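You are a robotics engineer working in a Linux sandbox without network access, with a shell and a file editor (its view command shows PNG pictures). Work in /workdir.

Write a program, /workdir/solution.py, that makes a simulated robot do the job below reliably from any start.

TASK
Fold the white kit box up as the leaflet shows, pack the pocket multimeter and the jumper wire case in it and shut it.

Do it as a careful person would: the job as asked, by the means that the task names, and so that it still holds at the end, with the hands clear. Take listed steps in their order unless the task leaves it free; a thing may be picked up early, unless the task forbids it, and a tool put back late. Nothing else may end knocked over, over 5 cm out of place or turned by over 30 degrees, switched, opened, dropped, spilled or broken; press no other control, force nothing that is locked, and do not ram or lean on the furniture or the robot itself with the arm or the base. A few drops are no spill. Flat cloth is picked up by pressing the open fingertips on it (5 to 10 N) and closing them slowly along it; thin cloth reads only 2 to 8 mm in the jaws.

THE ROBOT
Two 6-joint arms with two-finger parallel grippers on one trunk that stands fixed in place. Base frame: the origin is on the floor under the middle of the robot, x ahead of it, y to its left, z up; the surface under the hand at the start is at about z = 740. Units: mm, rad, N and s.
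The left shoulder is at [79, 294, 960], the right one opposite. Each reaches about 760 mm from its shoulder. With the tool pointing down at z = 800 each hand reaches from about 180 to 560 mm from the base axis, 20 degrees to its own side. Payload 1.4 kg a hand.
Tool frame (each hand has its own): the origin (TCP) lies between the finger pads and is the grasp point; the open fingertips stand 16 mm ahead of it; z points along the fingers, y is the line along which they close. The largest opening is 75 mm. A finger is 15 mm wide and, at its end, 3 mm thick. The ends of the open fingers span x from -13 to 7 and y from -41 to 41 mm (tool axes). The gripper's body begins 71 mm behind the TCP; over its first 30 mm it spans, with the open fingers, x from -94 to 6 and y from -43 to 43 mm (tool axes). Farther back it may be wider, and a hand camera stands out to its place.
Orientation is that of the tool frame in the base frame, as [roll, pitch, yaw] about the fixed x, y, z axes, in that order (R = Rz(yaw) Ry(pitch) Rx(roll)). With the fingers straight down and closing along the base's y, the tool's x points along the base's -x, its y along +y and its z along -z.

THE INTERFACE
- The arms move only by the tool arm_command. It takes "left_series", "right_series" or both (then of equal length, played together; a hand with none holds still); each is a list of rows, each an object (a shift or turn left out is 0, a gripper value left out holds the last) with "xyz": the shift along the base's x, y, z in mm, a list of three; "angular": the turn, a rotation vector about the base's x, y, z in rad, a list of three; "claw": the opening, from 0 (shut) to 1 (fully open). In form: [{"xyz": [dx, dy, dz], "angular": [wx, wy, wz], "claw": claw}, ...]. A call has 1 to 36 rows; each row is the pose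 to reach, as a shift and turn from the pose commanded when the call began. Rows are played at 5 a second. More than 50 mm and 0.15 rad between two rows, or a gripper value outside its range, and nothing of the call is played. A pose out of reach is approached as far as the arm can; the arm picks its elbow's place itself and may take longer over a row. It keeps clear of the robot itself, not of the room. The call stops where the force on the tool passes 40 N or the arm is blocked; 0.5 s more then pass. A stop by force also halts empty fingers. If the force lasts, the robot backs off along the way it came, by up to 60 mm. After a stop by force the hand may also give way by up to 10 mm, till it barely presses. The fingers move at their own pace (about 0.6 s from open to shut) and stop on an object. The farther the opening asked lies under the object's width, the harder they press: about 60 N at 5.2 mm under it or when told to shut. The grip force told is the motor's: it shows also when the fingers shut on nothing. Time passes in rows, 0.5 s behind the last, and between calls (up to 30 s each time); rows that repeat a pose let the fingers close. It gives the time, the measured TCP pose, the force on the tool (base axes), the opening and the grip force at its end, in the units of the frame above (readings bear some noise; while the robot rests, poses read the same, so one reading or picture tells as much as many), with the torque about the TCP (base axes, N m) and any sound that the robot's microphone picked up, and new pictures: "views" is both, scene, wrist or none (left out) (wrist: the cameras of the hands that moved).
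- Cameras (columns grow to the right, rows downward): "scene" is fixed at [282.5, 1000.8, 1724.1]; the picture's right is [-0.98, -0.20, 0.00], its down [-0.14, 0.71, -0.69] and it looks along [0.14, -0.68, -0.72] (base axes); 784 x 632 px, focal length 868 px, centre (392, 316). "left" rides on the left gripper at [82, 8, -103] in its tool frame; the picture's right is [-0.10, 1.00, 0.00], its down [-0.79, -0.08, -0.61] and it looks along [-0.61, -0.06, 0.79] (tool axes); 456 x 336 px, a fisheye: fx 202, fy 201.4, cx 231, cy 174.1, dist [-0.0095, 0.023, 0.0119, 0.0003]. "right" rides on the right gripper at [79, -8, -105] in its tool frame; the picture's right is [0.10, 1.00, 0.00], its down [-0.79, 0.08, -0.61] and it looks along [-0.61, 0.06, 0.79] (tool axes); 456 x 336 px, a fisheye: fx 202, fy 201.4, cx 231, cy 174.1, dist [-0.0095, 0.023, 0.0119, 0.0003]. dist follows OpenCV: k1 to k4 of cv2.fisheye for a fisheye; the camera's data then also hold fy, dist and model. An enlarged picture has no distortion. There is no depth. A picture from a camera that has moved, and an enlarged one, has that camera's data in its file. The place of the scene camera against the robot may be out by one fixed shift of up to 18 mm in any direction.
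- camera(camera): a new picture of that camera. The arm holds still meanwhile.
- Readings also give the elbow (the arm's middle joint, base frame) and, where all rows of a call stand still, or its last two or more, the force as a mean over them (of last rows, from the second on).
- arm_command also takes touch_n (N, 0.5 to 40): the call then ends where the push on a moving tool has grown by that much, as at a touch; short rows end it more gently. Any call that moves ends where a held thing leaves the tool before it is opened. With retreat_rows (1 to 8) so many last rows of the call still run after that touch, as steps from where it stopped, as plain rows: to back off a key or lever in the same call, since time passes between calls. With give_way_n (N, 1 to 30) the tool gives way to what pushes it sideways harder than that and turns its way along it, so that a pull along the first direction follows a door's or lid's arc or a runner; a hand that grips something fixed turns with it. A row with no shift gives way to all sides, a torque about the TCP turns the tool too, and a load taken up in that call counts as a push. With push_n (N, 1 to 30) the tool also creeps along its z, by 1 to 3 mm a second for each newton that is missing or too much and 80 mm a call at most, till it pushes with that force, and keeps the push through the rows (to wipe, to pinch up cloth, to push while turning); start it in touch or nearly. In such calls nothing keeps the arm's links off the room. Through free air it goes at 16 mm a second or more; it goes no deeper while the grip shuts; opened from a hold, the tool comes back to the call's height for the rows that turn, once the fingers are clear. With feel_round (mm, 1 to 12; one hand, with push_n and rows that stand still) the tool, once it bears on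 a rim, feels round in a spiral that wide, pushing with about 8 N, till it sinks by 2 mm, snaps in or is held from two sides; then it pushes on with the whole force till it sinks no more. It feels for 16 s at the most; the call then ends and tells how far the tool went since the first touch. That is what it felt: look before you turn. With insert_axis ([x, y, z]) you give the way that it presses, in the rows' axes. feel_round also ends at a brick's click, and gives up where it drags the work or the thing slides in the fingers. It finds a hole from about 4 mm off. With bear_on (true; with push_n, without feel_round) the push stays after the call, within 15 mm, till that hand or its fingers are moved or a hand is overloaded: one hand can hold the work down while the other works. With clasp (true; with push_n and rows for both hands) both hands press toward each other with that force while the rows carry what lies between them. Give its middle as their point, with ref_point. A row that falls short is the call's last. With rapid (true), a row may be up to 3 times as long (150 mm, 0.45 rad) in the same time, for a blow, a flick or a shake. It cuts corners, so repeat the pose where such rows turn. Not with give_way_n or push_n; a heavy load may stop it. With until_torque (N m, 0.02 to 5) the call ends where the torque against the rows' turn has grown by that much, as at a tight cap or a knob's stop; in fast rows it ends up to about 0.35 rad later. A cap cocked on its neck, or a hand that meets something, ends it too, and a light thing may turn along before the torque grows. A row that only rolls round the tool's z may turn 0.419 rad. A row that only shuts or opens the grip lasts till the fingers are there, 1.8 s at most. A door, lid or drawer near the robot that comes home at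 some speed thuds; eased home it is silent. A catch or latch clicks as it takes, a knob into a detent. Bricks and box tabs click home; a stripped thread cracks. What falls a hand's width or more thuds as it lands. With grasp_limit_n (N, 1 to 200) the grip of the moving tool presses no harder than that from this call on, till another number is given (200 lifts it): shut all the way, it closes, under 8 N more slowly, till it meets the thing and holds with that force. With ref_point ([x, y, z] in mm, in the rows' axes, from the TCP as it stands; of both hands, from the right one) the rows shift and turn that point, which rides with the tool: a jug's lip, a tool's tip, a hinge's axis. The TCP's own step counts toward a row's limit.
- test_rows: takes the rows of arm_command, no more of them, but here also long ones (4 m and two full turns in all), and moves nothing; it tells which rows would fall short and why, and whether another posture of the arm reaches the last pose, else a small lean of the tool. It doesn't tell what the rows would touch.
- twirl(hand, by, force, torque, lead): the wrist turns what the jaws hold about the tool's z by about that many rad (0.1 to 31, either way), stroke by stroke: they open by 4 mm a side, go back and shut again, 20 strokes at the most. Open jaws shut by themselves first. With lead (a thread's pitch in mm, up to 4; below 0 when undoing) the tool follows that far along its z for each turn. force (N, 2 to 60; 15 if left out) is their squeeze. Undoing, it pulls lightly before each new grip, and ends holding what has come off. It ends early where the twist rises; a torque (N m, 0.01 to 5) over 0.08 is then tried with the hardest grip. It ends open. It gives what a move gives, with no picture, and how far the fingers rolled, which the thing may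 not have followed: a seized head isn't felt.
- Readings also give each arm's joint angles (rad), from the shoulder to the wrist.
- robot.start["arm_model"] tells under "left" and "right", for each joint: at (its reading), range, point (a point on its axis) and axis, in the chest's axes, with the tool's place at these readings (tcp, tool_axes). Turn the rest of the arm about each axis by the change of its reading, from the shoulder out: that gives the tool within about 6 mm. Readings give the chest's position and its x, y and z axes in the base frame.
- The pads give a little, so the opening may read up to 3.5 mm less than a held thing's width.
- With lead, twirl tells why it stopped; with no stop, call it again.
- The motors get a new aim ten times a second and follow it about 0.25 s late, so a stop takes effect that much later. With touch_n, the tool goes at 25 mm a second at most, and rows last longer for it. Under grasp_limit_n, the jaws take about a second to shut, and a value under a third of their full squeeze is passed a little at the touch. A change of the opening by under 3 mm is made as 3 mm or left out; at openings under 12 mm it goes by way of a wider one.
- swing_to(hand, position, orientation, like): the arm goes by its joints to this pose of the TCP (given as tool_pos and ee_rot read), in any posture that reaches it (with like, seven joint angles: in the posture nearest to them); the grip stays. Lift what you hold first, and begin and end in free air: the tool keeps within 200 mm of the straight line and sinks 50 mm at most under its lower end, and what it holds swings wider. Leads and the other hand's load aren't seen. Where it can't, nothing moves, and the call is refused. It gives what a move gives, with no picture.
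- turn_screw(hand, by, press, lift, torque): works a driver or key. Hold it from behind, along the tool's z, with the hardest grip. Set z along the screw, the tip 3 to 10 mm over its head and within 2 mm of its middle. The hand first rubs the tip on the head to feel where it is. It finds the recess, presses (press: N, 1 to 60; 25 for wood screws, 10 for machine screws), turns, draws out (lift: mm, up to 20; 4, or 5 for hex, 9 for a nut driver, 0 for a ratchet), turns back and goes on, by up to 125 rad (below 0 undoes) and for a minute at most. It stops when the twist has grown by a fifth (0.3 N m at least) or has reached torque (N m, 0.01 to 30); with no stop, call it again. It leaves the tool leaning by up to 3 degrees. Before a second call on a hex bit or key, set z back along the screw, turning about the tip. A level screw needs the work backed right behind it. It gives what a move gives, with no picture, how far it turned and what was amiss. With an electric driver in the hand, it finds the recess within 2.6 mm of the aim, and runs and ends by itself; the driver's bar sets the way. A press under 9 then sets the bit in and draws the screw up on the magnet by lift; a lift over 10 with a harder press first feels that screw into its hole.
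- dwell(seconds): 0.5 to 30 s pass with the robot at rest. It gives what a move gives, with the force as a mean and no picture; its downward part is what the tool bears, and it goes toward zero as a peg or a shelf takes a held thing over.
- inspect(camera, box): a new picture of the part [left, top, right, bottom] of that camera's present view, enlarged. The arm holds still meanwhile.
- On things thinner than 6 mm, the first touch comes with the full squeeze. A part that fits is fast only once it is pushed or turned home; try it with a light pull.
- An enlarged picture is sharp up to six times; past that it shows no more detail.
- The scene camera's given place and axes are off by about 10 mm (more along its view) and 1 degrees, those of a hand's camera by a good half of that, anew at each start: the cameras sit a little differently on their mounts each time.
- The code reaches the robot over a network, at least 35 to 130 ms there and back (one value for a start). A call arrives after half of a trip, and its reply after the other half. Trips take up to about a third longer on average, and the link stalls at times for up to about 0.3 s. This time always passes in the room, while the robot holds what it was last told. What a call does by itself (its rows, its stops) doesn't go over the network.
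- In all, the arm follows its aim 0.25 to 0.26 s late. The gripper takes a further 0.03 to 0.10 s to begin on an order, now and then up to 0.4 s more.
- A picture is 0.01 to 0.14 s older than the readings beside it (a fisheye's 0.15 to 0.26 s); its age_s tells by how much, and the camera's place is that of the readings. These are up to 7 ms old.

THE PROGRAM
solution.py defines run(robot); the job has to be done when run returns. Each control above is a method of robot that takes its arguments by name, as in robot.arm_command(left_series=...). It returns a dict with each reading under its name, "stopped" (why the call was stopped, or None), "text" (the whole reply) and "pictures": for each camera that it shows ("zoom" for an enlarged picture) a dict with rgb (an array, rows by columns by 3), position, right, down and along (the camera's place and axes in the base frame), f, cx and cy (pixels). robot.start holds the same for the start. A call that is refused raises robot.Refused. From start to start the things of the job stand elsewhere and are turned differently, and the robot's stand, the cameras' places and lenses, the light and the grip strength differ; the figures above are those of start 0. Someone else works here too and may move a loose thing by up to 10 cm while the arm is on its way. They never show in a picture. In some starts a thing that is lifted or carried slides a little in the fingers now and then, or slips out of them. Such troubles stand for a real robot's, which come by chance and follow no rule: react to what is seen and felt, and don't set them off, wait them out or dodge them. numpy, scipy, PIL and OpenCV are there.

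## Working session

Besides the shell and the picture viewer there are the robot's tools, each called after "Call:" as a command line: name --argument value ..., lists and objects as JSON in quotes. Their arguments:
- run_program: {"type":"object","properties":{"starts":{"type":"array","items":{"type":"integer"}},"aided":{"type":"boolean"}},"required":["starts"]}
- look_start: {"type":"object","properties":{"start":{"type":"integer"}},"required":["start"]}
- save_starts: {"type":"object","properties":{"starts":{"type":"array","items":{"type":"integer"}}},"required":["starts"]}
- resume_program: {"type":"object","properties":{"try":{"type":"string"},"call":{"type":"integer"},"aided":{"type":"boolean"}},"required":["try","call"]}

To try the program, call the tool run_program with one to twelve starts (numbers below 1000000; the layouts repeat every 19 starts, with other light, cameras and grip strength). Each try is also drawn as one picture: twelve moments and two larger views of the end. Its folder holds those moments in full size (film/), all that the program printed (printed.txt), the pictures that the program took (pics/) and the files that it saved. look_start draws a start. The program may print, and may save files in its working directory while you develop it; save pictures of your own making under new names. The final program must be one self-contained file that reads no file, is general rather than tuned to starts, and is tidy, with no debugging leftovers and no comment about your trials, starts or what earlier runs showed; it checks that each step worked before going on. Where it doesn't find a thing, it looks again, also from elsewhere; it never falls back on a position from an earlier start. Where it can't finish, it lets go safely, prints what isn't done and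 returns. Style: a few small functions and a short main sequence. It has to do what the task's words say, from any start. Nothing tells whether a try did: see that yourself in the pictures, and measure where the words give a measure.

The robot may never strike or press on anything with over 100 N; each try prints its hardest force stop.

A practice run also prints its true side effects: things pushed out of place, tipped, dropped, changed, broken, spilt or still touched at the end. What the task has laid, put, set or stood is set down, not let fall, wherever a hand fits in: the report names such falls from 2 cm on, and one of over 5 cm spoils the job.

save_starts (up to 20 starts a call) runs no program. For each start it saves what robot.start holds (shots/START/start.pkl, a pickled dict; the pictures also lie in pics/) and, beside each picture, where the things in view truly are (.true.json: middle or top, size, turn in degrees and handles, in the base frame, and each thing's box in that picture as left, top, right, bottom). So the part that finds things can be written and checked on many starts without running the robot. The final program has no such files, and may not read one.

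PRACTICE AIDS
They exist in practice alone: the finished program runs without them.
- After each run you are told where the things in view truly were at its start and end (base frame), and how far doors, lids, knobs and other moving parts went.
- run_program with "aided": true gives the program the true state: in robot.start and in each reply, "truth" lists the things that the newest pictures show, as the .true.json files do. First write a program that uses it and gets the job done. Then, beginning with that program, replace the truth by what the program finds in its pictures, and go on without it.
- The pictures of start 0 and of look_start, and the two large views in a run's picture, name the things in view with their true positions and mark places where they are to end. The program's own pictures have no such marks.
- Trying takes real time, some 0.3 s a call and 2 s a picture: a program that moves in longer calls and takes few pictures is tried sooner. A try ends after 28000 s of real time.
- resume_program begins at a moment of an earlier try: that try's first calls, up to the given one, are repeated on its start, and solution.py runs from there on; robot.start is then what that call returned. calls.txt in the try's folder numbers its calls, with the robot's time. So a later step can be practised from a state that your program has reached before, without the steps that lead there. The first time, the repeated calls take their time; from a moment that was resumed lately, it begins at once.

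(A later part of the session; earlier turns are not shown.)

```bash
cd /workdir; cat src/d_folding.py
```

```text
# ---------------------------------------------------------------- folding

class Grasp(NamedTuple):
    """A way to come at a panel: with which hand, where along its crease, slanted how far and which way round."""
    hand: str
    along: float
    skew: float
    flip: int

    def step(self, crease, point, lean, width, finger=0, force=np.zeros(3)):
        """The fingers parallel to a panel folded by lean, with a fingertip (1 inner, -1 outer, 0 both) at the point."""
        out, slant = ray(lean), ray(self.skew)
        z = -out * slant[0] + Z * slant[1]
        x = self.flip * (out * slant[1] + Z * slant[0])
        axes = np.array([x, cross(z, x), z]).T
        corner = np.interp(x @ out, (-0.1, 0.1), (5, -8)) if abs(self.skew) < 45 else TIP[0]
        tip = np.array([corner, finger * width / 2 * (axes[:, 1] @ ray(lean + 90)), TIP[2]])
        return Step(crease @ pose(axes, point + self.along * Z - axes @ tip), width, force, tip)

    def astride(self, crease, angle, radius, width, force=np.zeros(3)):
        return self.step(crease, radius * ray(angle), angle, width, force=force)


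def grasps(hands, alongs, skews, cheap_skew=8):
    middle = np.mean(alongs)
    return [(skew / cheap_skew + abs(along - middle) / 30, Grasp(hand, along, sign * skew, -sign))
            for hand in hands for along in alongs for skew in skews for sign in (1, -1)]


def approach(rig, hand, steps, choice):
    """Go to the first of the steps for a choice, look at the box from there, and work the steps out anew."""
    rig.worker = hand
    rig.travel(hand, steps(rig, choice)[0][0])
    look(rig, hand)
    return steps(rig, choice)


def sampled(stages):
    """Every second step of a move's stages, which is enough to check its room."""
    return sum(stages, [])[::2]


def touching(axes, point, toward, width=0, force=0):
    """The step in which the shut fingertips, coming along `toward`, touch a face at the point and push on it."""
    corners = np.array([(x, y, 16) for x in (-8, 5) for y in (-3, 3)])
    reach = corners @ axes.T @ toward
    tip = corners[reach > reach.max() - 1].mean(0)
    return Step(pose(axes, point - axes @ tip), width, force * toward, tip)


HOLDING_PLACES = {'left': [('base', 50), ('back wall', 108), ('lid', 165)],
                  'right': [*(('base', y) for y in (50, 25, 0, -25, -60)), ('front wall', -108), ('inner wall', -158)]}


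def holds(rig, hand, force=18):
    """Ways for a hand to press the box down where it lies flat, leaning out of the other hand's way."""
    away = heading(rig.box.frame) + 90 * SIDE[hand]
    places = [(abs(x) / 30 + abs(y - 50) / 30, apply(rig.box.frames[panel], (x, y, CARD)))
              for panel, y in HOLDING_PLACES[hand] for x in (0, -45, 45)]
    return [(cost + (45 - tilt) / 5 + abs(swing) / 15 + abs(abs(roll) - 90) / 15,
             touching(pointing(away + swing, tilt, roll), place, -Z, force=force))
            for cost, place in places if place[2] < TABLE + CARD + 1.5 and on_top(rig.table, place) > 10
            for swing in (0, -30, 30) for tilt in (45, 35, 25) for roll in (90, -90, 55, -55, 125, -125)]


def room_while_held(rig, hands, moving, sweep):
    """A function that tells the room that a hand has for its steps, with the other one holding the box."""
    stands = {other(hand): [rig.arms[hand].bulk([step]) for _, step in holds(rig, hand)
                            if rig.alone(hand, [step], also=sweep) > 6] for hand in map(other, hands)}

    def room(hand, steps):
        own, bulk, between = rig.alone(hand, steps, box=rig.box.laid, moving=[moving]), rig.arms[hand].bulk(steps), -9
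        for stand in stands[hand] if own > -2 else ():
            between = max(between, apart(bulk, stand))
            if between > min(own, 20):
                break
        return own if own < -2 else min(own, between)

    return room


def hold(rig, hand, work, sweep=()):
    """A hand presses the box down where it leaves room for the other hand's steps and for what they sweep along."""
    arm, mate = rig.arms[hand], rig.arms[other(hand)].bulk(work)
    if not rig.idle(hand) and rig.clearance(hand, [arm.step], mate=mate, also=sweep) > 4:
        return
    step = best_of('hold the box', holds(rig, hand), lambda s: min(
        rig.clearance(hand, [s], mate=mate, also=sweep), rig.alone(hand, [s, s.lifted(60)])))
    rig.give_way(other(hand), [step.lifted(30), step])
    rig.travel(hand, step.lifted(60))
    rig.move(hand, [step.lifted(10)], pace=20, squeeze=FIRM)
    rig.move(hand, [step.lifted(-4)], pace=4)
    rig.move(hand, [step], pace=16)


class Edge(NamedTuple):
    """A panel's free edge: how far it lies from the crease, where along it and by which hands it may be taken."""
    depth: float
    alongs: tuple
    hands: tuple
    moment: float = 130  # what it takes to fold the crease, in N mm
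    rock: float = 26  # by how many degrees the hand rocks to lift the edge
    press: tuple = ()  # the way on which a finger presses the panel over


# Each stage of a press: the panel's angle, the fingertip's distance from the crease, the fingers' lean and opening,
# and the force inward and downward, beyond what folds the crease.
SIDE_PRESS = ((125, 35, 123, 15, 0, 0), (141, 35, 112, 15, 0.4, 4.2), (147, 35, 101, 22, 0.9, 10.2), (153, 35, 92, 22, 1.5, 17))
WING_PRESS = ((125, 26, 123, 15, 0, 0), (141, 23, 121, 15, 1.8, 2.4), (153, 20, 106, 22, 0.7, 9), (165, 18, 92, 22, 1.2, 11))
EDGES = {'right side': Edge(47, (-40, 0, 40), HANDS, press=SIDE_PRESS),
         'left side': Edge(47, (-40, 0, 40), HANDS, press=SIDE_PRESS),
         'right lid wing': Edge(38.2, (50, 65, 80), ('left',), 85, press=WING_PRESS),
         'left lid wing': Edge(38.2, (-50, -65, -80), ('left',), 85, press=WING_PRESS),
         'wall top': Edge(50.5, (-15, 0, 15), ('right',), rock=34),
         'lid flap': Edge(38.3, (-30, 0, 30), ('left',))}
SET = 0.59  # the share of its farthest angle that a crease keeps
LOW_EDGE = 15  # an edge that lies lower over the table is nipped up before it is taken


def free_edge(box, name):
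    """How far from a panel's crease its free edge lies, and at what angle. The wall's top ends with the inner wall."""
    if name != 'wall top':
        return EDGES[name].depth, box.angles[name]
    x, y, _ = apply(inverse(box.crease(name)) @ box.frames['inner wall'], (0, -179, CARD / 2))
    return np.hypot(x, y), np.degrees(np.arctan2(y, x))


def edge_height(box, name):
    depth, angle = free_edge(box, name)
    return apply(box.laid.crease(name), depth * ray(angle))[2] - TABLE


class Nip(NamedTuple):
    """A way to raise a flat panel's edge off the table: one finger pins the card inside the crease, the other lifts."""
    name: str
    grasp: Grasp
    force: float = 24
    gap: float = 6  # how far beyond the edge the lifting finger comes down

    @property
    def width(self):
        return min(EDGES[self.name].depth + self.gap + 20, WIDEST - 2)

    def pressing(self, box, lean, opening, inward=0):
        """The step in which the hand is rocked by lean. While it is level, the outer finger bears some of the force."""
        crease, level = box.laid.crease(self.name), 90 - np.degrees(CARD / self.width)
        pin = np.array([EDGES[self.name].depth + self.gap - self.width, CARD / 2, 0])
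        step = self.grasp.step(crease, pin, level + lean, opening, 1, -self.force * Z - inward * crease[:3, 0])
        return step._replace(at=step.at * (1, 1 if lean > 0 else 0.4, 1))

    def shutting(self, box, arm, leans):
        """The jaws shut, and the hand pushes the edge inward as hard as the arm's softness that way allows."""
        best = [min((self.pressing(box, lean, self.width - self.gap, inward) for inward in (7, 5, 3, 1.5, 0)),
                    key=arm.softness) for lean in leans]
        return [step._replace(width=0, force=step.force / arm.softness(step)) for step in best]


def nipping(rig, way):
    edge, down = EDGES[way.name], way.pressing(rig.box, -1, way.width)
    sprung = rig.box.crease(way.name)[2, 3] - TABLE
    return [down.lifted(50 + sprung), down.lifted(8), down], [way.pressing(rig.box, edge.rock - 3, edge.depth + 5)]


def lift_edge(rig, way, lean):
    """Close the jaws on the edge and rock the hand. Returns whether they kept hold, and whether the arm was stopped."""
    hand, arm, depth = way.grasp.hand, rig.arms[way.grasp.hand], EDGES[way.name].depth
    (_, near, down), _ = nipping(rig, way)
    rig.move(hand, [near], pace=20, rest=1, squeeze=FIRM)
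    rig.settle(hand)
    rig.move(hand, [down.lifted(-5)], pace=4)
    stopped = rig.play(hand, [down], pace=14)
    for _ in range(3):
        before = arm.width
        stopped = stopped or rig.play(hand, way.shutting(rig.box, arm, [-1]), pace=14, rest=2, squeeze=16)
        if before - 1.5 < arm.width or arm.width < way.width - way.gap - 3:
            break
    peek(rig, ' closed', hand)
    for leans, rest in (([2, 8], 0), ([14], 0), ([lean], 8)):
        held = arm.width > depth - 12 and not stopped
        if held:
            stopped = rig.play(hand, way.shutting(rig.box, arm, leans), pace=4, rest=rest)
    held = held and bool(stopped or arm.width > depth - 12)
    peek(rig, 'rocked', hand)
    opened = arm.step._replace(width=min(max(arm.width, depth) + 12, WIDEST))
    rig.play(hand, [opened, opened.lifted(0)], pace=20)
    rig.move(hand, [arm.step.lifted(4)], pace=20)
    arm.trim *= 0
    return held, bool(stopped)


def nip(rig, name):
    """Raise an edge in three lifts. The first is short, as only the very fingertip has hold; each next one gets lower."""
    def room(way):
        outer_finger = apply(rig.box.laid.crease(name), (edge.depth + way.gap, 0, way.grasp.along))
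        return min(rig.alone(way.grasp.hand, sum(nipping(rig, way), []), box=rig.box.laid),
                   3 * on_top(rig.table, outer_finger) - 12)

    edge, lifts = EDGES[name], 0
    options = [(cost, Nip(name, grasp)) for cost, grasp in grasps(edge.hands, edge.alongs, (0, 12, 24), 2)]
    way = best_of('raise the ' + name, options, room)
    hand = way.grasp.hand
    if len(edge.hands) == 1:
        hold(rig, other(hand), sum(nipping(rig, way), []))
    else:
        rig.park(other(hand))
    approach(rig, hand, nipping, way)
    for _ in range(5):
        if lifts < 3:
            held, stopped = lift_edge(rig, way, edge.rock * (1 if lifts else 0.73))
            lifts, way = lifts + held, way._replace(force=way.force * (0.88 if stopped else 1))
    rig.move(hand, nipping(rig, way)[0][:1], pace=20)
    rig.belief.unsettle_lid()
    angle = 24 if lifts > 1 else 10
    rig.belief.expect({name: angle / 4, 'inner wall': angle * 0.75} if name == 'wall top' else {name: angle})


def pinching(grasp, box, name, lean=84):
    """Steps that take a raised edge between the jaws: the outer pad carries it up while they close."""
    crease, (depth, now) = box.crease(name), free_edge(box, name)
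    bite = min(depth * ray(now)[1] - 2, 15)
    ready = grasp.step(crease, depth * ray(now) - bite * ray(lean) + 9 * X, lean, 56, -1)
    closing, inward = [], -crease[:3, 0]
    for width in (32, 20, 11, 3):
        angle = max(now, lean - np.degrees(np.arctan2(width - 3, bite)))
        step = grasp.step(crease, depth * ray(angle) - bite * ray(lean) - ray(lean + 90), lean, width, -1)
        closing.append(step._replace(width=0, force=2 * inward - 2 * Z if width > 11 else 2.5 * inward))
    return [ready.back(55), ready.back(8), ready, ready.moved(11 * inward)._replace(force=2 * inward)], closing, depth - bite


def grip_card(rig, hand, most=9):
    if not 1 < rig.grip(hand, 0) < most:
        raise Failed('the card does not lie flat in the jaws')


def release(rig, hand, leaving):
    rig.move(hand, leaving[:1], rest=2)
    rig.move(hand, leaving[1:], pace=20)


def pinch(rig, hand, name, opened, closing):
    if edge_height(rig.box, name) < 11:
        raise Failed(f'the {name} lies too low to be taken')
    rig.belief.expect(rolled(5, 40) if name == 'wall top' else {name: 40}, 12)
    rig.move(hand, opened[:2], pace=20)
    rig.move(hand, opened[2:3], pace=4)
    rig.settle(hand, 1.5)
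    rig.move(hand, opened[3:], pace=6)
    rig.move(hand, closing[:1], pace=50, rest=7, squeeze=14)
    rig.move(hand, closing[1:], pace=4)
    rig.arms[hand].trim *= 0
    grip_card(rig, hand, 6.5)
    peek(rig, ' pinched', hand)


def swinging(grasp, crease, start, end, radius, moment=0):
    return [grasp.astride(crease, angle, radius, 0, moment / radius * crease[:3, :3] @ ray(angle + 90))
            for angle in np.linspace(start, end, 2 + int(abs(end - start) / 10))]


def bending(rig, choice):
    """Steps that take a raised panel, swing it over, press it down with one finger and let it come back."""
    name, grasp = choice
    edge, crease = EDGES[name], rig.box.laid.crease(name)

    def pressing(angle, radius, lean, width, inward=0, down=0):
        force = edge.moment / edge.press[0][1] * ray(angle + 90) * (angle > 120)
        force -= (inward + rig.leads[name] * (down > 0), down, 0)
        return grasp.step(crease, radius * ray(angle) + CARD / 2 * ray(angle - 90), lean, width, -1, crease[:3, :3] @ force)

    opened, closing, bitten = pinching(grasp, rig.box, name)
    down = [pressing(*stage) for stage in edge.press]
    if edge.press is SIDE_PRESS:
        back = [pressing(angle, edge.depth - 12, 92, width) for angle, width in ((140, 26), (115, 30), (0.53 * 153, 34))]
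    else:
        back = [down[-1].lifted(height) for height in (0, 15, 30, 50)]
    return opened, closing, swinging(grasp, crease, 85, 124, bitten, edge.moment), down, back + [back[-1].back(50)]


def bend(rig, name):
    """Crease a panel far enough over that it springs back to about upright.

    The pressing finger may slide to the crease or off the edge. Its lead, a force inward, is set against that."""
    if edge_height(rig.box, name) < LOW_EDGE:
        nip(rig, name)
    edge, sweep = EDGES[name], rig.box.sweep(name, (60, 90, 120, 150))
    room = room_while_held(rig, edge.hands, name, sweep)
    grasp = best_of('bend the ' + name, grasps(edge.hands, edge.alongs, (0, 15, 25, 35)),
                    lambda g: room(g.hand, sampled(bending(rig, (name, g)))))
    hand, arm = grasp.hand, rig.arms[grasp.hand]
    hold(rig, other(hand), sampled(bending(rig, (name, grasp))), sweep)
    opened, closing, over, down, back = approach(rig, hand, bending, (name, grasp))
    pinch(rig, hand, name, opened, closing)
    rig.move(hand, over, pace=20)
    rig.move(hand, down[:1], pace=50, rest=1)
    peek(rig, 'in', hand)
    rig.move(hand, down[1:], pace=10)
    at_crease = apply(inverse(rig.box.crease(name)) @ arm.pose, down[-1].at)[0] > -13
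    rig.leads[name] += 0.8 if at_crease else -0.6 * (edge.press is WING_PRESS)
    debug(' lead', apply(inverse(rig.box.crease(name)) @ arm.pose, down[-1].at), rig.leads[name])
    rig.wait(7)
    peek(rig, 'peak', hand)
    arm.trim *= 0
    rig.move(hand, back, pace=14)
    rig.belief.unsettle_lid()
    rig.belief.expect({name: SET * (124 if at_crease else edge.press[-1][0]),
                       **{ear: -15 for ear, panel in PANELS.items() if panel.parent == name}})


FLAP_PEAK = 129


def flap_bending(rig, grasp):
    """Steps that take the flap, stand the lid upright by it, lay the lid down again and fold the flap."""
    crease = rig.box.laid.crease('lid flap')
    opened, closing, radius = pinching(grasp, rig.box, 'lid flap')

    def drawn(wall, lid):
        box = rig.box.folded({'back wall': wall, 'lid': lid})
        return grasp.astride(box.crease('lid flap'), max(85 - wall - lid, 0), radius, 0, 4 * box.frames['lid'][:3, 1])

    up = [drawn(wall, wall / 9) for wall in np.linspace(0, 88, 9)]
    down = [drawn(wall, 0) for wall in np.linspace(88, 0, 9)]
    back = swinging(grasp, crease, FLAP_PEAK, 0.62 * FLAP_PEAK, radius)
    loose = back[-1]._replace(width=30)
    return opened, closing, up, down + swinging(grasp, crease, 85, FLAP_PEAK, radius), back, [loose, loose.back(100)]


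def bend_flap(rig, name):
    """Raise the back wall against the ears, and then crease the flap.

    It is to rest short of square, to spring against the front wall and hold the lid shut."""
    if edge_height(rig.box, name) < LOW_EDGE:
        nip(rig, name)
    grasp = best_of('bend the flap', grasps(['left'], EDGES[name].alongs, (0, 15, 25)),
                    lambda g: rig.alone('left', sampled(flap_bending(rig, g)), moving=['back wall']))
    hold(rig, 'right', sampled(flap_bending(rig, grasp)), rig.box.sweep('back wall', (45, 90)))
    opened, closing, up, over, back, leaving = approach(rig, 'left', flap_bending, grasp)
    pinch(rig, 'left', name, opened, closing)
    rig.belief.expect({'back wall': 15, 'lid': 0}, 8)
    rig.move('left', up, pace=20, rest=2)
    peek(rig, 'upright', 'left')
    grip_card(rig, 'left')
    rig.move('left', over, pace=20)
    rig.settle('left', 3)
    rig.wait(7)
    peek(rig, 'peak', 'left')
    rig.arms['left'].trim *= 0
    rig.move('left', back, pace=20)
    release(rig, 'left', leaving)
    rig.belief.expect({name: SET * FLAP_PEAK})


def ear_folding(rig, choice, radius=39):
    """Steps that roll an ear round its upright crease, lifted a little so that its tip passes over the slot in the base."""
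    name, grasp, ahead, peak = choice
    crease, now = rig.box.crease(name), rig.box.angles[name]
    opened = grasp.step(crease, radius * ray(now), now + ahead, 44)
    lean = ray(max(rig.box.angles[PANELS[name].parent] - 82, 0))[1]
    over, back = ([step.moved(lean * max((step.pose[:3, 3] - crease[:3, 3]) @ crease[:3, 1], 0) * Z)
                   for step in swinging(grasp, crease, *ends, radius)] for ends in ((now + ahead, peak), (peak, 0.58 * peak)))
    loose = back[-1]._replace(width=24)
    return [opened.back(35), opened], over, back, [loose, loose.back(35)]


def fold_ear(rig, name):
    """Take an ear between the jaws from above and fold it in."""
    hand = 'right' if 'front' in name else 'left'
    up, sweep = np.sign(rig.box.crease(name)[2, 2]), rig.box.sweep(name, (90, 120, 150))
    room = room_while_held(rig, [hand], PANELS[name].parent, sweep)
    options = [(abs(slant) / 5 + ahead / 4 + (peak < 150) * 20 + (150 - peak) / 4,
                (name, Grasp(hand, 27 * up, -up * (90 + slant), flip), ahead, peak))
               for slant in (0, -8, 8, -15, 15, -22) for flip in (1, -1) for ahead in (0, 20, 40, 55)
               for peak in (150, 135, 120, 90) if peak > min(1.7 * rig.box.angles[name] + 10, 149)]
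    choice = best_of('fold the ' + name, options, lambda c: room(hand, sampled(ear_folding(rig, c))))
    hold(rig, other(hand), sampled(ear_folding(rig, choice)), sweep)
    coming, over, back, leaving = approach(rig, hand, ear_folding, choice)
    rig.move(hand, coming, pace=15)
    rig.move(hand, over[:1], pace=5, squeeze=FIRM)
    grip_card(rig, hand)
    rig.move(hand, over[1:], pace=25)
    rig.wait(6)
    peek(rig, 'peak', hand)
    jammed = rig.arms[hand].width > 7
    rig.move(hand, back, pace=25)
    release(rig, hand, leaving)
    rig.belief.expect({name: SET * (94 if jammed else choice[-1])}, 3)


def rolled(wall, top):
    """The front wall at one angle, and another shared by the two creases at that wall's top."""
    return {'front wall': wall, 'wall top': top / 2, 'inner wall': top / 2}


def front_raising(rig, grasp):
    box = rig.box
    opened, closing, radius = pinching(grasp, box, 'wall top')

    def at(wall, top, force=0 * Z):
        return grasp.astride(box.folded(rolled(wall, top)).crease('inner wall'), top / 2, radius - 3, 0, force)

    up = [at(wall, 82 - wall * 0.8, wall / 25 * box.frame[:3, :3] @ (0, ray(wall)[1], ray(wall)[0]))
          for wall in np.linspace(0, 88, 8)]
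    loose = at(54, 14)._replace(width=30)
    return opened, closing, up, [at(70, 14), at(54, 14)], [loose, loose.back(50)]


def raise_front(rig, name):
    """Take the inner wall by its edge and draw the front wall up against the ears."""
    if edge_height(rig.box, 'wall top') < LOW_EDGE:
        nip(rig, 'wall top')
    grasp = best_of('raise the ' + name, grasps(['right'], (-15, 0, 15), (0, 15, 25)),
                    lambda g: rig.alone('right', sampled(front_raising(rig, g)), moving=[name]))
    hold(rig, 'left', sampled(front_raising(rig, grasp)))
    opened, closing, up, back, leaving = approach(rig, 'right', front_raising, grasp)
    pinch(rig, 'right', 'wall top', opened, closing)
    rig.move('right', up, pace=12)
    rig.wait(6)
    peek(rig, 'peak', 'right')
    rig.move('right', back, pace=12)
    release(rig, 'right', leaving)
    rig.belief.expect({name: 44, 'wall top': 0, 'inner wall': 24}, 5)


def rolling(rig, grasp):
    """Steps in which one finger rolls the inner wall over the ears and the other backs the front wall."""
    box, crease, now = rig.box, rig.box.crease('front wall'), rig.box.angles['front wall']

    def at(inward, height, width, lean=90, push=(0, 0), finger=1):
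        return grasp.step(crease, np.array([-inward, height, 0]), lean, width, finger, -crease[:3, :3] @ (*push, 0))

    def behind(wall, off, lean):
        inner = inverse(crease) @ box.folded({'front wall': wall}).frames['inner wall']
        outward, height, _ = apply(inner, (0, -163.3, CARD / 2 - off))
        return at(-outward, height, 56, lean)

    def under(wall, off, lean, width, push=(0, 0)):
        outward, height, _ = 30 * ray(wall) + (CARD / 2 + off) * ray(wall - 90)
        return at(-outward, height, width, lean, push, -1)

    if box.angles['wall top'] + box.angles['inner wall'] < 70:
        near = behind(now, 24, 75)
        over = [behind(now, 10, 75), behind(70, 9, 85), behind(90, 6, 90),
                at(28, 63, 56, push=(1, 4)), at(30, 48, 56, push=(1, 6)), at(29, 36, 48, push=(0, 7))]
    else:  # a wall that is curled already has to be raised by the outer finger
        near = under(min(now, 55), 12, 55, 74)
        over = [under(min(now, 55), 0, 55, 74), under(70, 0, 55, 74, (3, -1)), under(90, 0, 55, 74, (4, 0)),
                under(90, 0, 55, 44, (4, 0)), under(90, 0, 73, 38, (3, 4)), under(90, 0, 90, 34, (2, 7))]
    down = [at(24, 26, 28, push=(0, 7)), at(16, 12, 19, push=(0, 5)), at(8, 8, 11, push=(0, 2))]
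    down = [step._replace(width=0) for step in down]
    return [near.back(60), near], over, down, [down[-1]._replace(force=-15 * Z)]


def roll_over(rig):
    """Roll the inner wall down, and squeeze it and the front wall together."""
    def room(grasp):
        way, shut = sum(rolling(rig, grasp), []), rig.box.folded(rolled(90, 180))
        mate = rig.arms['right'].bulk(way[-1:])
        return min(rig.alone('right', way[:-2], moving=['front wall']),
                   max(rig.clearance('left', sampled(propping(rig, step)), shut, mate=mate) for _, step in props(rig)[::5]))

    grasp = best_of('roll the wall over', grasps(['right'], (-45, 0, 45), (0, 12, 24), 3), room)
    hold(rig, 'left', sum(rolling(rig, grasp), []))
    coming, over, squeezing, holding = approach(rig, 'right', rolling, grasp)
    rig.belief.expect(rolled(55, 100), 15)
    rig.move('right', coming, pace=20)
    rig.move('right', over, pace=10)
    peek(rig, 'over', 'right')
    rig.move('right', squeezing[:1], pace=10, rest=3, squeeze=10)
    rig.move('right', squeezing[1:], pace=6, rest=6, squeeze=FIRM)
    rig.move('right', holding, pace=14)
    peek(rig, 'squeezed', 'right')
    if not 6 < rig.arms['right'].width < 16:
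        raise Failed('the inner wall did not come down')
    rig.belief.expect({'front wall': 90, 'wall top': 60, 'inner wall': 120}, 4)


def props(rig, opening=14):
    """Ways for the left hand to stand one fingertip on the base, with the other against the inner wall."""
    options = []
    for swing, tilt, roll, x in itertools.product((0, -20, 20), (45, 55, 35), (90, -90), (0, -45, 45)):
        axes = pointing(heading(rig.box.frame) + 90 + swing, tilt, roll)
        corners = np.array([(a, b * (opening / 2 + 3), 16) for a in (-8, 5) for b in (-1, 1)])
        local = corners @ axes.T @ rig.box.frame[:3, :3]
        lowest = corners[np.argsort(local[:, 2])[:2]].mean(0)
        place = apply(rig.box.frame, (x, -73.3 - local[:, 1].min(), CARD - local[:, 2].min()))
        options.append((abs(swing) / 5 + abs(tilt - 45) / 3, Step(pose(axes, place), opening, -20 * Z, lowest)))
    return options


def propping(rig, step):
    inward = rig.box.frame[:3, 1]
    return ([step.lifted(25).moved(50 * inward), step.lifted(6).moved(12 * inward)],
            [step.lifted(4)._replace(force=-3 * inward), step._replace(force=-3 * inward - 3 * Z)],
            [step._replace(force=-3 * inward + step.force)])


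def prop(rig):
    """The left hand takes the inner wall over from the right one, and holds the base down beside it."""
    def steps(number):
        return propping(rig, props(rig)[number][1])

    number = best_of('prop the inner wall', [(cost, k) for k, (cost, _) in enumerate(props(rig))],
                     lambda k: rig.clearance('left', sampled(steps(k))) + 3)
    rig.travel('left', steps(number)[0][0])
    with contextlib.suppress(Failed):  # little of the box shows from here, but the right hand has hold of it
        look(rig, 'left')
    coming, against, pressing = steps(number)
    rig.move('left', coming, pace=15)
    rig.move('left', against, pace=4)
    rig.move('left', pressing, pace=16)
    peek(rig, 'propped', 'left')


def top_pressing(rig, choice):
    x, azimuth, tilt, roll = choice
    axes = pointing(heading(rig.box.frame) + azimuth, tilt, roll - azimuth)
    step = Step(pose(axes, apply(rig.box.frame, (x, -72.5, 53)) - axes @ TIP), 0, -28 * Z)
    return [step.lifted(30), step.lifted(8)], [step]


def work_tabs_in(rig, propped, top):
    """Press on the front wall's top, and spread the left fingers against the inner wall, till its tabs click."""
    def spread(*widths):
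        for width in widths:
            if not rig.clicks:
                rig.move('left', [propped._replace(width=width)], rest=2)
                peek(rig, 'push', 'left')

    def close_up():
        """Each push drives the left fingertip back a little. Slide it up to the inner wall again."""
        if not rig.clicks:
            rig.move('left', [propped.lifted(2)._replace(force=-6 * rig.box.frame[:3, 1])], pace=16, rest=2)
            rig.move('left', [propped], pace=16)
            peek(rig, 'seated', 'left')

    def press(force):
        if not rig.clicks:
            rig.move('right', [top._replace(force=-force * Z)], pace=12)
            peek(rig, 'press', 'right')

    press(24)
    spread(18, 22, 16, 26, 14)
    for width in (21, 23, 25, 25):  # the tabs slide best under a light press, and go in under a firm one
        close_up()
        spread(21, 16)
        press(9)
        spread(width)
        press(26)
        spread(width + 3, 14)


def press_home(rig):
    """The right hand lets go of the walls and presses on their top. It stays there till the left one has come free."""
    propped, eased = rig.arms['left'].step, rig.arms['right'].step.lifted(0)
    rig.move('right', [eased], pace=16, rest=1)
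    rig.grip('right', 40)
    rig.move('right', [eased._replace(width=40).lifted(75)], pace=20)
    options = [(tilt / 3 + abs(x) / 30 + abs(abs(roll) - 90) / 10, (x, azimuth, tilt, roll))
               for tilt, azimuth in ((0, 0), (15, -45), (15, -135), (25, 180), (25, 0))
               for roll in (90, -90, 55, -55, 125, -125) for x in (0, -45, 45)]
    choice = best_of('press the wall home', options, lambda c: rig.clearance('right', sampled(top_pressing(rig, c))))
    coming, (top,) = approach(rig, 'right', top_pressing, choice)
    rig.move('right', coming, pace=10, rest=1)
    rig.settle('right', 1.5)
    rig.move('right', [top._replace(force=-3 * Z)], pace=4)
    work_tabs_in(rig, propped, top)
    rig.move('right', [top._replace(force=-12 * Z)], pace=12)
    rig.move('left', [propped], rest=2)
    rig.move('left', [propped.lifted(0), propped.back(60)], pace=20)
    rig.move('right', [top.lifted(0), top.lifted(60)], pace=20)


LOCKED = {'front wall': 89, 'wall top': 80, 'inner wall': 99}


def lock_front(rig, name):
    rig.clicks = 0
    roll_over(rig)
    try:
        prop(rig)
        press_home(rig)
    finally:
        rig.belief.expect(LOCKED if rig.clicks else rolled(50, 104), 5 if rig.clicks else 10)


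def lid_raising(rig, choice):
    box, (wing, grasp) = rig.box, choice

    def at(wall, lid, force=0):
        raised = box.folded({'back wall': wall, 'lid': lid})
        return grasp.astride(raised.crease(wing), box.angles[wing], 25, 0, force * raised.frames['lid'][:3, 2])

    up = [at(wall, wall / 12, wall / 90) for wall in np.linspace(box.angles['back wall'], 64, 9)]
    opened, loose = up[0]._replace(width=40), at(38, 0)._replace(width=30)
    return [opened.back(50), opened], up, [at(50, 0), at(38, 0)], [loose, loose.back(45)]


def raise_lid(rig, name):
    """Take the lid by a wing and draw it up again, so far that it rests high enough to be pushed from behind."""
    options = [(abs(skew - 35) / 8, (wing, Grasp('left', side * along, side * skew, flip)))
               for wing, side in (('right lid wing', 1), ('left lid wing', -1))
               for along in (40, 60) for skew in (30, 38, 46) for flip in (1, -1)]
    choice = best_of('raise the lid', options, lambda c: rig.alone('left', sampled(lid_raising(rig, c)), moving=[name]))
    hold(rig, 'right', lid_raising(rig, choice)[1], rig.box.sweep(name, (45, 75)))
    coming, up, back, leaving = approach(rig, 'left', lid_raising, choice)
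    rig.move('left', coming, pace=12)
    grip_card(rig, 'left')
    rig.move('left', up, pace=20)
    rig.wait(6)
    peek(rig, 'peak', 'left')
    rig.move('left', back, pace=20)
    release(rig, 'left', leaving)
    rig.belief.expect({name: 24, 'lid': 0}, 5)
```

```bash
cd /workdir; cat src/e_packing.py; diff dev/src_101/d_folding.py src/d_folding.py; diff dev/src_101/f_job.py src/f_job.py
```

```text
# ---------------------------------------------------------------- packing and shutting

ITEM_SOLE = np.array([(x, y, 0) for x in (-28, 0, 28) for y in np.linspace(-58, 58, 7)])


def gap(blocks, points):
    return min([block.gaps(np.pad(points, ((0, 0), (0, 1)))).min() for block in blocks], default=np.inf)


def taking(frame, flip, tilt, along, cant=0):
    """The step in which the open jaws stand astride a thing's width, tilted along its length and canted across it."""
    axes = (frame @ turn(X, tilt) @ turn(Y, cant) @ turn(Z, 90 * flip) @ turn(Y, 180))[:3, :3]
    return Step(pose(axes, apply(frame, (0, along, 4 + abs(tilt) / 8 + abs(cant) / 2)) - axes @ TIP), WIDEST)


def low_way(rig, name, take, *stops):
    """Steps that carry an item by the stops, no higher than it must go to clear what lies on its way."""
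    blocks = rig.box.blocks() + [block for block in rig.things.values() if block.name != name]
    sole = apply(inverse(take.pose) @ rig.things[name].frame, ITEM_SOLE * (1.3, 1.1, 1))
    postures = [joints_for('right', step.pose) for step in (take, *stops)]
    way = [chain('right', q)[0] for ends in zip(postures, postures[1:]) for q in np.linspace(*ends, 14)]
    way = [shift(0, 0, take.pose[2, 3] - T[2, 3]) @ T for T in way]
    rises = [next((rise for rise in (18, 40) if gap(blocks, apply(T, sole) + rise * Z) > 11), 70) for T in way]
    return [Step(T, 0).lifted(max(rises[max(k - 1, 0):k + 2])) for k, T in enumerate(way)]


def bear(rig, name, steps, pace):
    """Lead the held item through the steps, but stop as soon as it is lost."""
    arm = rig.arms['right']
    for _ in range(3):
        steps = rig.play('right', steps, pace=pace)
        if arm.width < ITEM_SIZES[name][0] - 8:
            rig.things[name] = item_at(name, on_table(*arm.pose[:2, 3], heading(rig.things[name].frame)))
            raise Failed(f'the {name} slipped out')
        if not steps:
            return
    raise Failed(f'the {name} is held up')


def slid(rig, item, face):
    """How a held item has moved in the jaws since they showed this face. Both are given in the tool's frame."""
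    picture = Picture(rig, 'right')
    picture.frame = rig.arms['right'].mount
    places = [(item.frame @ shift(0, 0, rise) @ turn(X, pitch), 30) for rise in range(-16, 9, 2) for pitch in range(-30, 31, 3)]
    found = recognise(item, face, picture, places) or item
    debug(' slid', (inverse(item.frame) @ found.frame)[:3, 3], np.degrees(rotvec((inverse(item.frame) @ found.frame)[:3, :3])))
    return found.frame @ inverse(item.frame)


def pick_up(rig, name, take):
    """Grip an item. Returns it in the tool's frame, with the face that it shows to the camera there."""
    arm, item = rig.arms['right'], rig.things[name]
    rig.move('right', [take.back(70), take.back(30)], pace=20, squeeze=FIRM)
    rig.settle('right', 1.5)
    rig.move('right', [take], pace=8)
    if abs(rig.grip('right', 0, 30) - ITEM_SIZES[name][0]) > 5:
        raise Failed(f'the jaws missed the {name}')
    peek(rig, 'taken', 'right')
    arm.trim *= 0
    picture, held = Picture(rig, 'right'), item._replace(frame=inverse(take.pose) @ item.frame)
    picture.frame = arm.mount
    return held, face_of(held, picture)


def set_down(rig, name, put):
    loose = put._replace(width=ITEM_SIZES[name][0] + 10)
    bear(rig, name, [put.lifted(12)], 15)
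    rig.settle('right', 1.5)
    bear(rig, name, [put.lifted(-2)._replace(force=-2 * Z)], 4)
    peek(rig, 'down', 'right')
    rig.grip('right', loose.width)
    rig.move('right', [loose.back(70)], pace=20)


def lined_up(rig, name, put, run_up):
    """The step from which an item goes straight in from the box's front, over nothing but the front wall."""
    inward = rig.box.frame[:3, 1]
    return put.moved(np.clip((rig.things[name].frame - put.pose)[:3, 3] @ inward, -run_up, 0) * inward)


def taking_room(rig, name, way):
    take = taking(rig.things[name].frame, *way)
    return rig.alone('right', [take, take.back(70)], but=[name])


def putting_room(rig, name, put, run_up):
    loose = put._replace(width=ITEM_SIZES[name][0] + 10)
    return rig.alone('right', [lined_up(rig, name, put, run_up).lifted(70), put.lifted(70), loose], but=[name])


def plan_transfer(rig, name, goals, run_up):
    """The best of the goals for an item, and the way to hold it."""
    ways = [(abs(tilt) / 4 + along / 4 + abs(cant), (flip, tilt, along * -np.sign(tilt), cant))
            for flip in (1, -1) for tilt in (0, 15, -15, 30, -30, 45, -45, 55, -55)
            for along in (0, 25, 38)[:3 if tilt else 1] for cant in (0, 6, -6, 12, -12)]
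    rooms = {way: taking_room(rig, name, way) for _, way in ways}
    options = [(cost + extra, (goal, way)) for cost, way in ways if rooms[way] > -2 for extra, goal in goals]
    return best_of('carry the ' + name, options,
                   lambda c: min(rooms[c[1]], putting_room(rig, name, taking(c[0], *c[1][:3]), run_up)))


def transfer(rig, name, goals, run_up=0):
    """Pick an item up and set it down at one of the goals, which are pairs of cost and frame."""
    goal, way = plan_transfer(rig, name, goals, run_up)
    rig.worker = 'right'
    rig.park('left')
    rig.travel('right', taking(rig.things[name].frame, *way).back(70))
    rig.astray.add(name)
    picture = Picture(rig, 'right')
    if not spot(rig, name, picture):
        raise Failed(f'the {name} is not where it was')
    rig.faces[name] = face_of(rig.things[name], picture)
    if taking_room(rig, name, way) < -2:
        rig.astray.discard(name)
        raise Failed(f'the {name} has to be taken another way')
    take, put = taking(rig.things[name].frame, *way), taking(goal, *way[:3])._replace(width=0)
    held, face = pick_up(rig, name, take)
    bear(rig, name, low_way(rig, name, take, lined_up(rig, name, put, run_up), put), 25)
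    peek(rig, 'carried', 'right')
    level = put._replace(pose=put.pose @ inverse(slid(rig, held, face)))
    if putting_room(rig, name, level, 0) <= 0:
        level = put.moved(level.pose[:3, 3] - put.pose[:3, 3])
    set_down(rig, name, level)
    rig.things[name] = item_at(name, goal)
    seek(rig, name)


def set_aside(rig, name, boxes):
    """Put an item where the right hand reaches it well, clear of the box in each of these places."""
    blocks = sum((box.blocks() for box in boxes), [block for block in rig.things.values() if block.name != name])
    spots = sorted(itertools.product(range(280, 541, 20), range(-400, -179, 20), range(0, 180, 45)),
                   key=lambda spot: np.hypot(spot[0] - 380, spot[1] + 260))
    free = (spot for spot in spots for sole in [apply(on_table(*spot), ITEM_SOLE)]
            if on_top(rig.table, sole).min() > 12 and gap(blocks, sole + 2 * Z) > 32)
    transfer(rig, name, [(k / 4, on_table(x, y, yaw + turned))
                         for k, (x, y, yaw) in enumerate(itertools.islice(free, 12)) for turned in (0, 180)])


def pack(rig, name):
    """Put an item in its slot. If no hold suits both places, set it aside to take it anew."""
    try:
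        transfer(rig, name, [(0, rig.box.frame @ shift(*SLOTS[name]) @ turn(Z, yaw)) for yaw in (0, 180)], run_up=185)
    except NoRoom:
        set_aside(rig, name, [rig.box])


def pushing(box, axes, wall, lid, radius):
    """The step in which a finger's back bears on the lid from behind."""
    frame = box.folded({'back wall': wall, 'lid': lid}).frames['lid']
    if wall + lid >= 90:
        return touching(axes, apply(frame, (0, 128.7 + radius, 0)), frame[:3, 2])
    corner = apply(frame, (0, 283, 0))
    return touching(axes, corner - (153 - radius) * Z + 3 * box.frame[:3, 1], -box.frame[:3, 1])


def horning(rig, choice, depth=8):
    """Steps that lay the shut fingers over the front wall's inner edge, as a ramp for the flap, and take them out."""
    tilt, roll, x = choice
    axes, inward = pointing(heading(rig.box.frame) - 90, tilt, roll), rig.box.frame[:3, 1]
    under = np.array([-1.5, -np.sign(axes[2, 1]) * (3.2 + depth * 0.22), 16 - depth])
    horn = Step(pose(axes, apply(rig.box.frame, (x, -73.9, 51.5)) - axes @ under), 0)
    return [horn.moved(30 * Z + 6 * inward), horn.moved(6 * inward)], [horn._replace(force=-2 * Z), horn.back(40)]


def lid_closing(rig, choice):
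    box, (roll, lean) = rig.box, choice
    wall, lid = box.angles['back wall'], box.angles['lid']

    def at(wall, lid):
        share = np.clip((wall + lid - 100) / 50, 0, 1)
        return pushing(box, pointing(heading(box.frame) + 90, lean * share, roll), wall, lid, 125 - 20 * share)

    first = at(wall, lid).moved(22 * box.frame[:3, 1])
    up = [at(angle, lid) for angle in np.linspace(wall, 90, 5)]
    return [first.lifted(50), first], up + [at(90, angle) for angle in np.linspace(lid, 68, 8)], [at(90, 78), at(90, 90)]


def tuck_flap(rig, horn, almost):
    """The right fingers draw the flap's edge in, and the left ones press on the lid till it has slid down them."""
    inward = rig.box.frame[:3, 1]
    rig.move('right', [horn.moved(14 * horn.pose[:3, 2] + 3 * inward)], pace=3, rest=2)
    peek(rig, 'drawn', 'right')
    for force in (2, 5, 8, 12):
        rig.move('left', [almost._replace(force=-force * (inward / 4 + Z))], pace=8, rest=2)
        peek(rig, 'pressed', 'left')
        if rig.arms['left'].pose[2, 3] > almost.pose[2, 3] + 19:
            rig.let_go('left')
            raise Failed('the flap does not slide in')


def press_lid(rig, shut, withdrawn):
    """Hold the lid down while the right fingers come out from under it, and press it home."""
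    down = -(rig.box.frame[:3, 1] / 3 + Z)
    rig.move('left', [shut._replace(force=8 * down)], pace=8)
    rig.move('right', [withdrawn], pace=5)
    peek(rig, 'out', 'left')
    rig.park('right')
    rig.move('left', [shut._replace(force=12 * down)], pace=8)
    rig.wait(6)
    rig.move('left', [shut], pace=10)
    rig.move('left', [shut.lifted(12)], pace=4)
    rig.move('left', [shut.lifted(90)], pace=10)


def shut_lid(rig, name):
    """The left hand swings the lid over and presses it down, while the right one guides its flap in."""
    def room(choice):
        horn, (coming, over, down) = horning(rig, choice[0])[1], lid_closing(rig, choice[1])
        mate = rig.arms['right'].bulk(horn)
        return min(rig.clearance('left', sampled([coming, over]) + down, moving=['back wall'], mate=mate),
                   rig.alone('right', horn))

    options = [(tilt - 30 + abs(x) / 8 + (lean - 25) / 3, ((tilt, flip, x), (roll, lean))) for tilt, flip, x, roll, lean
               in itertools.product((30, 35), (90, -90), (0, -25, 25), (90, -90), (25, 35))]
    for_right, for_left = best_of('shut the lid', options, room)
    coming, (horn, withdrawn) = approach(rig, 'right', horning, for_right)
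    rig.move('right', coming, pace=8, squeeze=FIRM)
    rig.settle('right')
    rig.move('right', [horn], pace=3)
    peek(rig, 'horn', 'right')
    coming, over, (almost, shut) = approach(rig, 'left', lid_closing, for_left)
    rig.belief.expect({'back wall': 50, name: 30}, 12)
    rig.move('left', coming, pace=15, squeeze=FIRM)
    rig.move('left', over, pace=12)
    peek(rig, 'over', 'left')
    tuck_flap(rig, horn, almost)
    press_lid(rig, shut, withdrawn)
    rig.belief.expect({'back wall': 88, name: 93}, 3)
    try:
        overview(rig)
    except Failed:  # a lid that does not hold springs back
        rig.belief.expect({'back wall': 51, name: 55}, 6)
74c74
<         own, bulk, between = rig.alone(hand, steps, moving=[moving]), rig.arms[hand].bulk(steps), -9
---
>         own, bulk, between = rig.alone(hand, steps, box=rig.box.laid, moving=[moving]), rig.arms[hand].bulk(steps), -9
132c132
<     return apply(box.crease(name), depth * ray(angle))[2] - TABLE
---
>     return apply(box.laid.crease(name), depth * ray(angle))[2] - TABLE
148c148
<         crease, level = box.crease(self.name), 90 - np.degrees(CARD / self.width)
---
>         crease, level = box.laid.crease(self.name), 90 - np.degrees(CARD / self.width)
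162c162,163
<     return [down.lifted(50), down.lifted(8), down], [way.pressing(rig.box, edge.rock - 3, edge.depth + 5)]
---
>     sprung = rig.box.crease(way.name)[2, 3] - TABLE
>     return [down.lifted(50 + sprung), down.lifted(8), down], [way.pressing(rig.box, edge.rock - 3, edge.depth + 5)]
195,196c196,198
<         outer_finger = apply(rig.box.crease(name), (edge.depth + way.gap, 0, way.grasp.along))
<         return min(rig.alone(way.grasp.hand, sum(nipping(rig, way), [])), 3 * on_top(rig.table, outer_finger) - 12)
---
>         outer_finger = apply(rig.box.laid.crease(name), (edge.depth + way.gap, 0, way.grasp.along))
>         return min(rig.alone(way.grasp.hand, sum(nipping(rig, way), []), box=rig.box.laid),
>                    3 * on_top(rig.table, outer_finger) - 12)
211c213,214
<     rig.move(hand, [rig.arms[hand].step.lifted(45)], pace=20)
---
>     rig.move(hand, nipping(rig, way)[0][:1], pace=20)
>     rig.belief.unsettle_lid()
262c265
<     edge, crease = EDGES[name], rig.box.crease(name)
---
>     edge, crease = EDGES[name], rig.box.laid.crease(name)
274c277
<         back = [down[-1].lifted(height) for height in (0, 15, 30)]
---
>         back = [down[-1].lifted(height) for height in (0, 15, 30, 50)]
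302a306
>     rig.belief.unsettle_lid()
311c315,316
<     crease = rig.box.crease('lid flap')
---
>     """Steps that take the flap, stand the lid upright by it, lay the lid down again and fold the flap."""
>     crease = rig.box.laid.crease('lid flap')
312a318,324
> 
>     def drawn(wall, lid):
>         box = rig.box.folded({'back wall': wall, 'lid': lid})
>         return grasp.astride(box.crease('lid flap'), max(85 - wall - lid, 0), radius, 0, 4 * box.frames['lid'][:3, 1])
> 
>     up = [drawn(wall, wall / 9) for wall in np.linspace(0, 88, 9)]
>     down = [drawn(wall, 0) for wall in np.linspace(88, 0, 9)]
315c327
<     return opened, closing, swinging(grasp, crease, 85, FLAP_PEAK, radius), back, [loose, loose.back(50)]
---
>     return opened, closing, up, down + swinging(grasp, crease, 85, FLAP_PEAK, radius), back, [loose, loose.back(100)]
319c331,333
<     """Crease the flap so that it rests short of square, to spring against the front wall and hold the lid shut."""
---
>     """Raise the back wall against the ears, and then crease the flap.
> 
>     It is to rest short of square, to spring against the front wall and hold the lid shut."""
323,325c337,339
<                     lambda g: rig.alone('left', sampled(flap_bending(rig, g)), moving=[name]))
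<     hold(rig, 'right', sum(flap_bending(rig, grasp)[:3], []), rig.box.sweep(name, (90, FLAP_PEAK)))
<     opened, closing, over, back, leaving = approach(rig, 'left', flap_bending, grasp)
---
>                     lambda g: rig.alone('left', sampled(flap_bending(rig, g)), moving=['back wall']))
>     hold(rig, 'right', sampled(flap_bending(rig, grasp)), rig.box.sweep('back wall', (45, 90)))
>     opened, closing, up, over, back, leaving = approach(rig, 'left', flap_bending, grasp)
326a341,344
>     rig.belief.expect({'back wall': 15, 'lid': 0}, 8)
>     rig.move('left', up, pace=20, rest=2)
>     peek(rig, 'upright', 'left')
>     grip_card(rig, 'left')
583c601
<     """Take the lid by a wing and draw the back wall up against the ears."""
---
>     """Take the lid by a wing and draw it up again, so far that it rests high enough to be pushed from behind."""
108c108
<         picture = overview(rig, ['back wall'] * (name == 'lid') + [name] * (name in PANELS))
---
>         picture = overview(rig, ['back wall'] * (name in ('lid', 'lid flap')) + [name] * (name in PANELS))
132a133
>     fold(rig, 'lid flap', 68, bend_flap)
135,136c136
<     fold(rig, 'lid flap', 68, bend_flap)
<     fold(rig, 'back wall', 15, raise_lid)
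---
>     fold(rig, 'back wall', 18, raise_lid)
```

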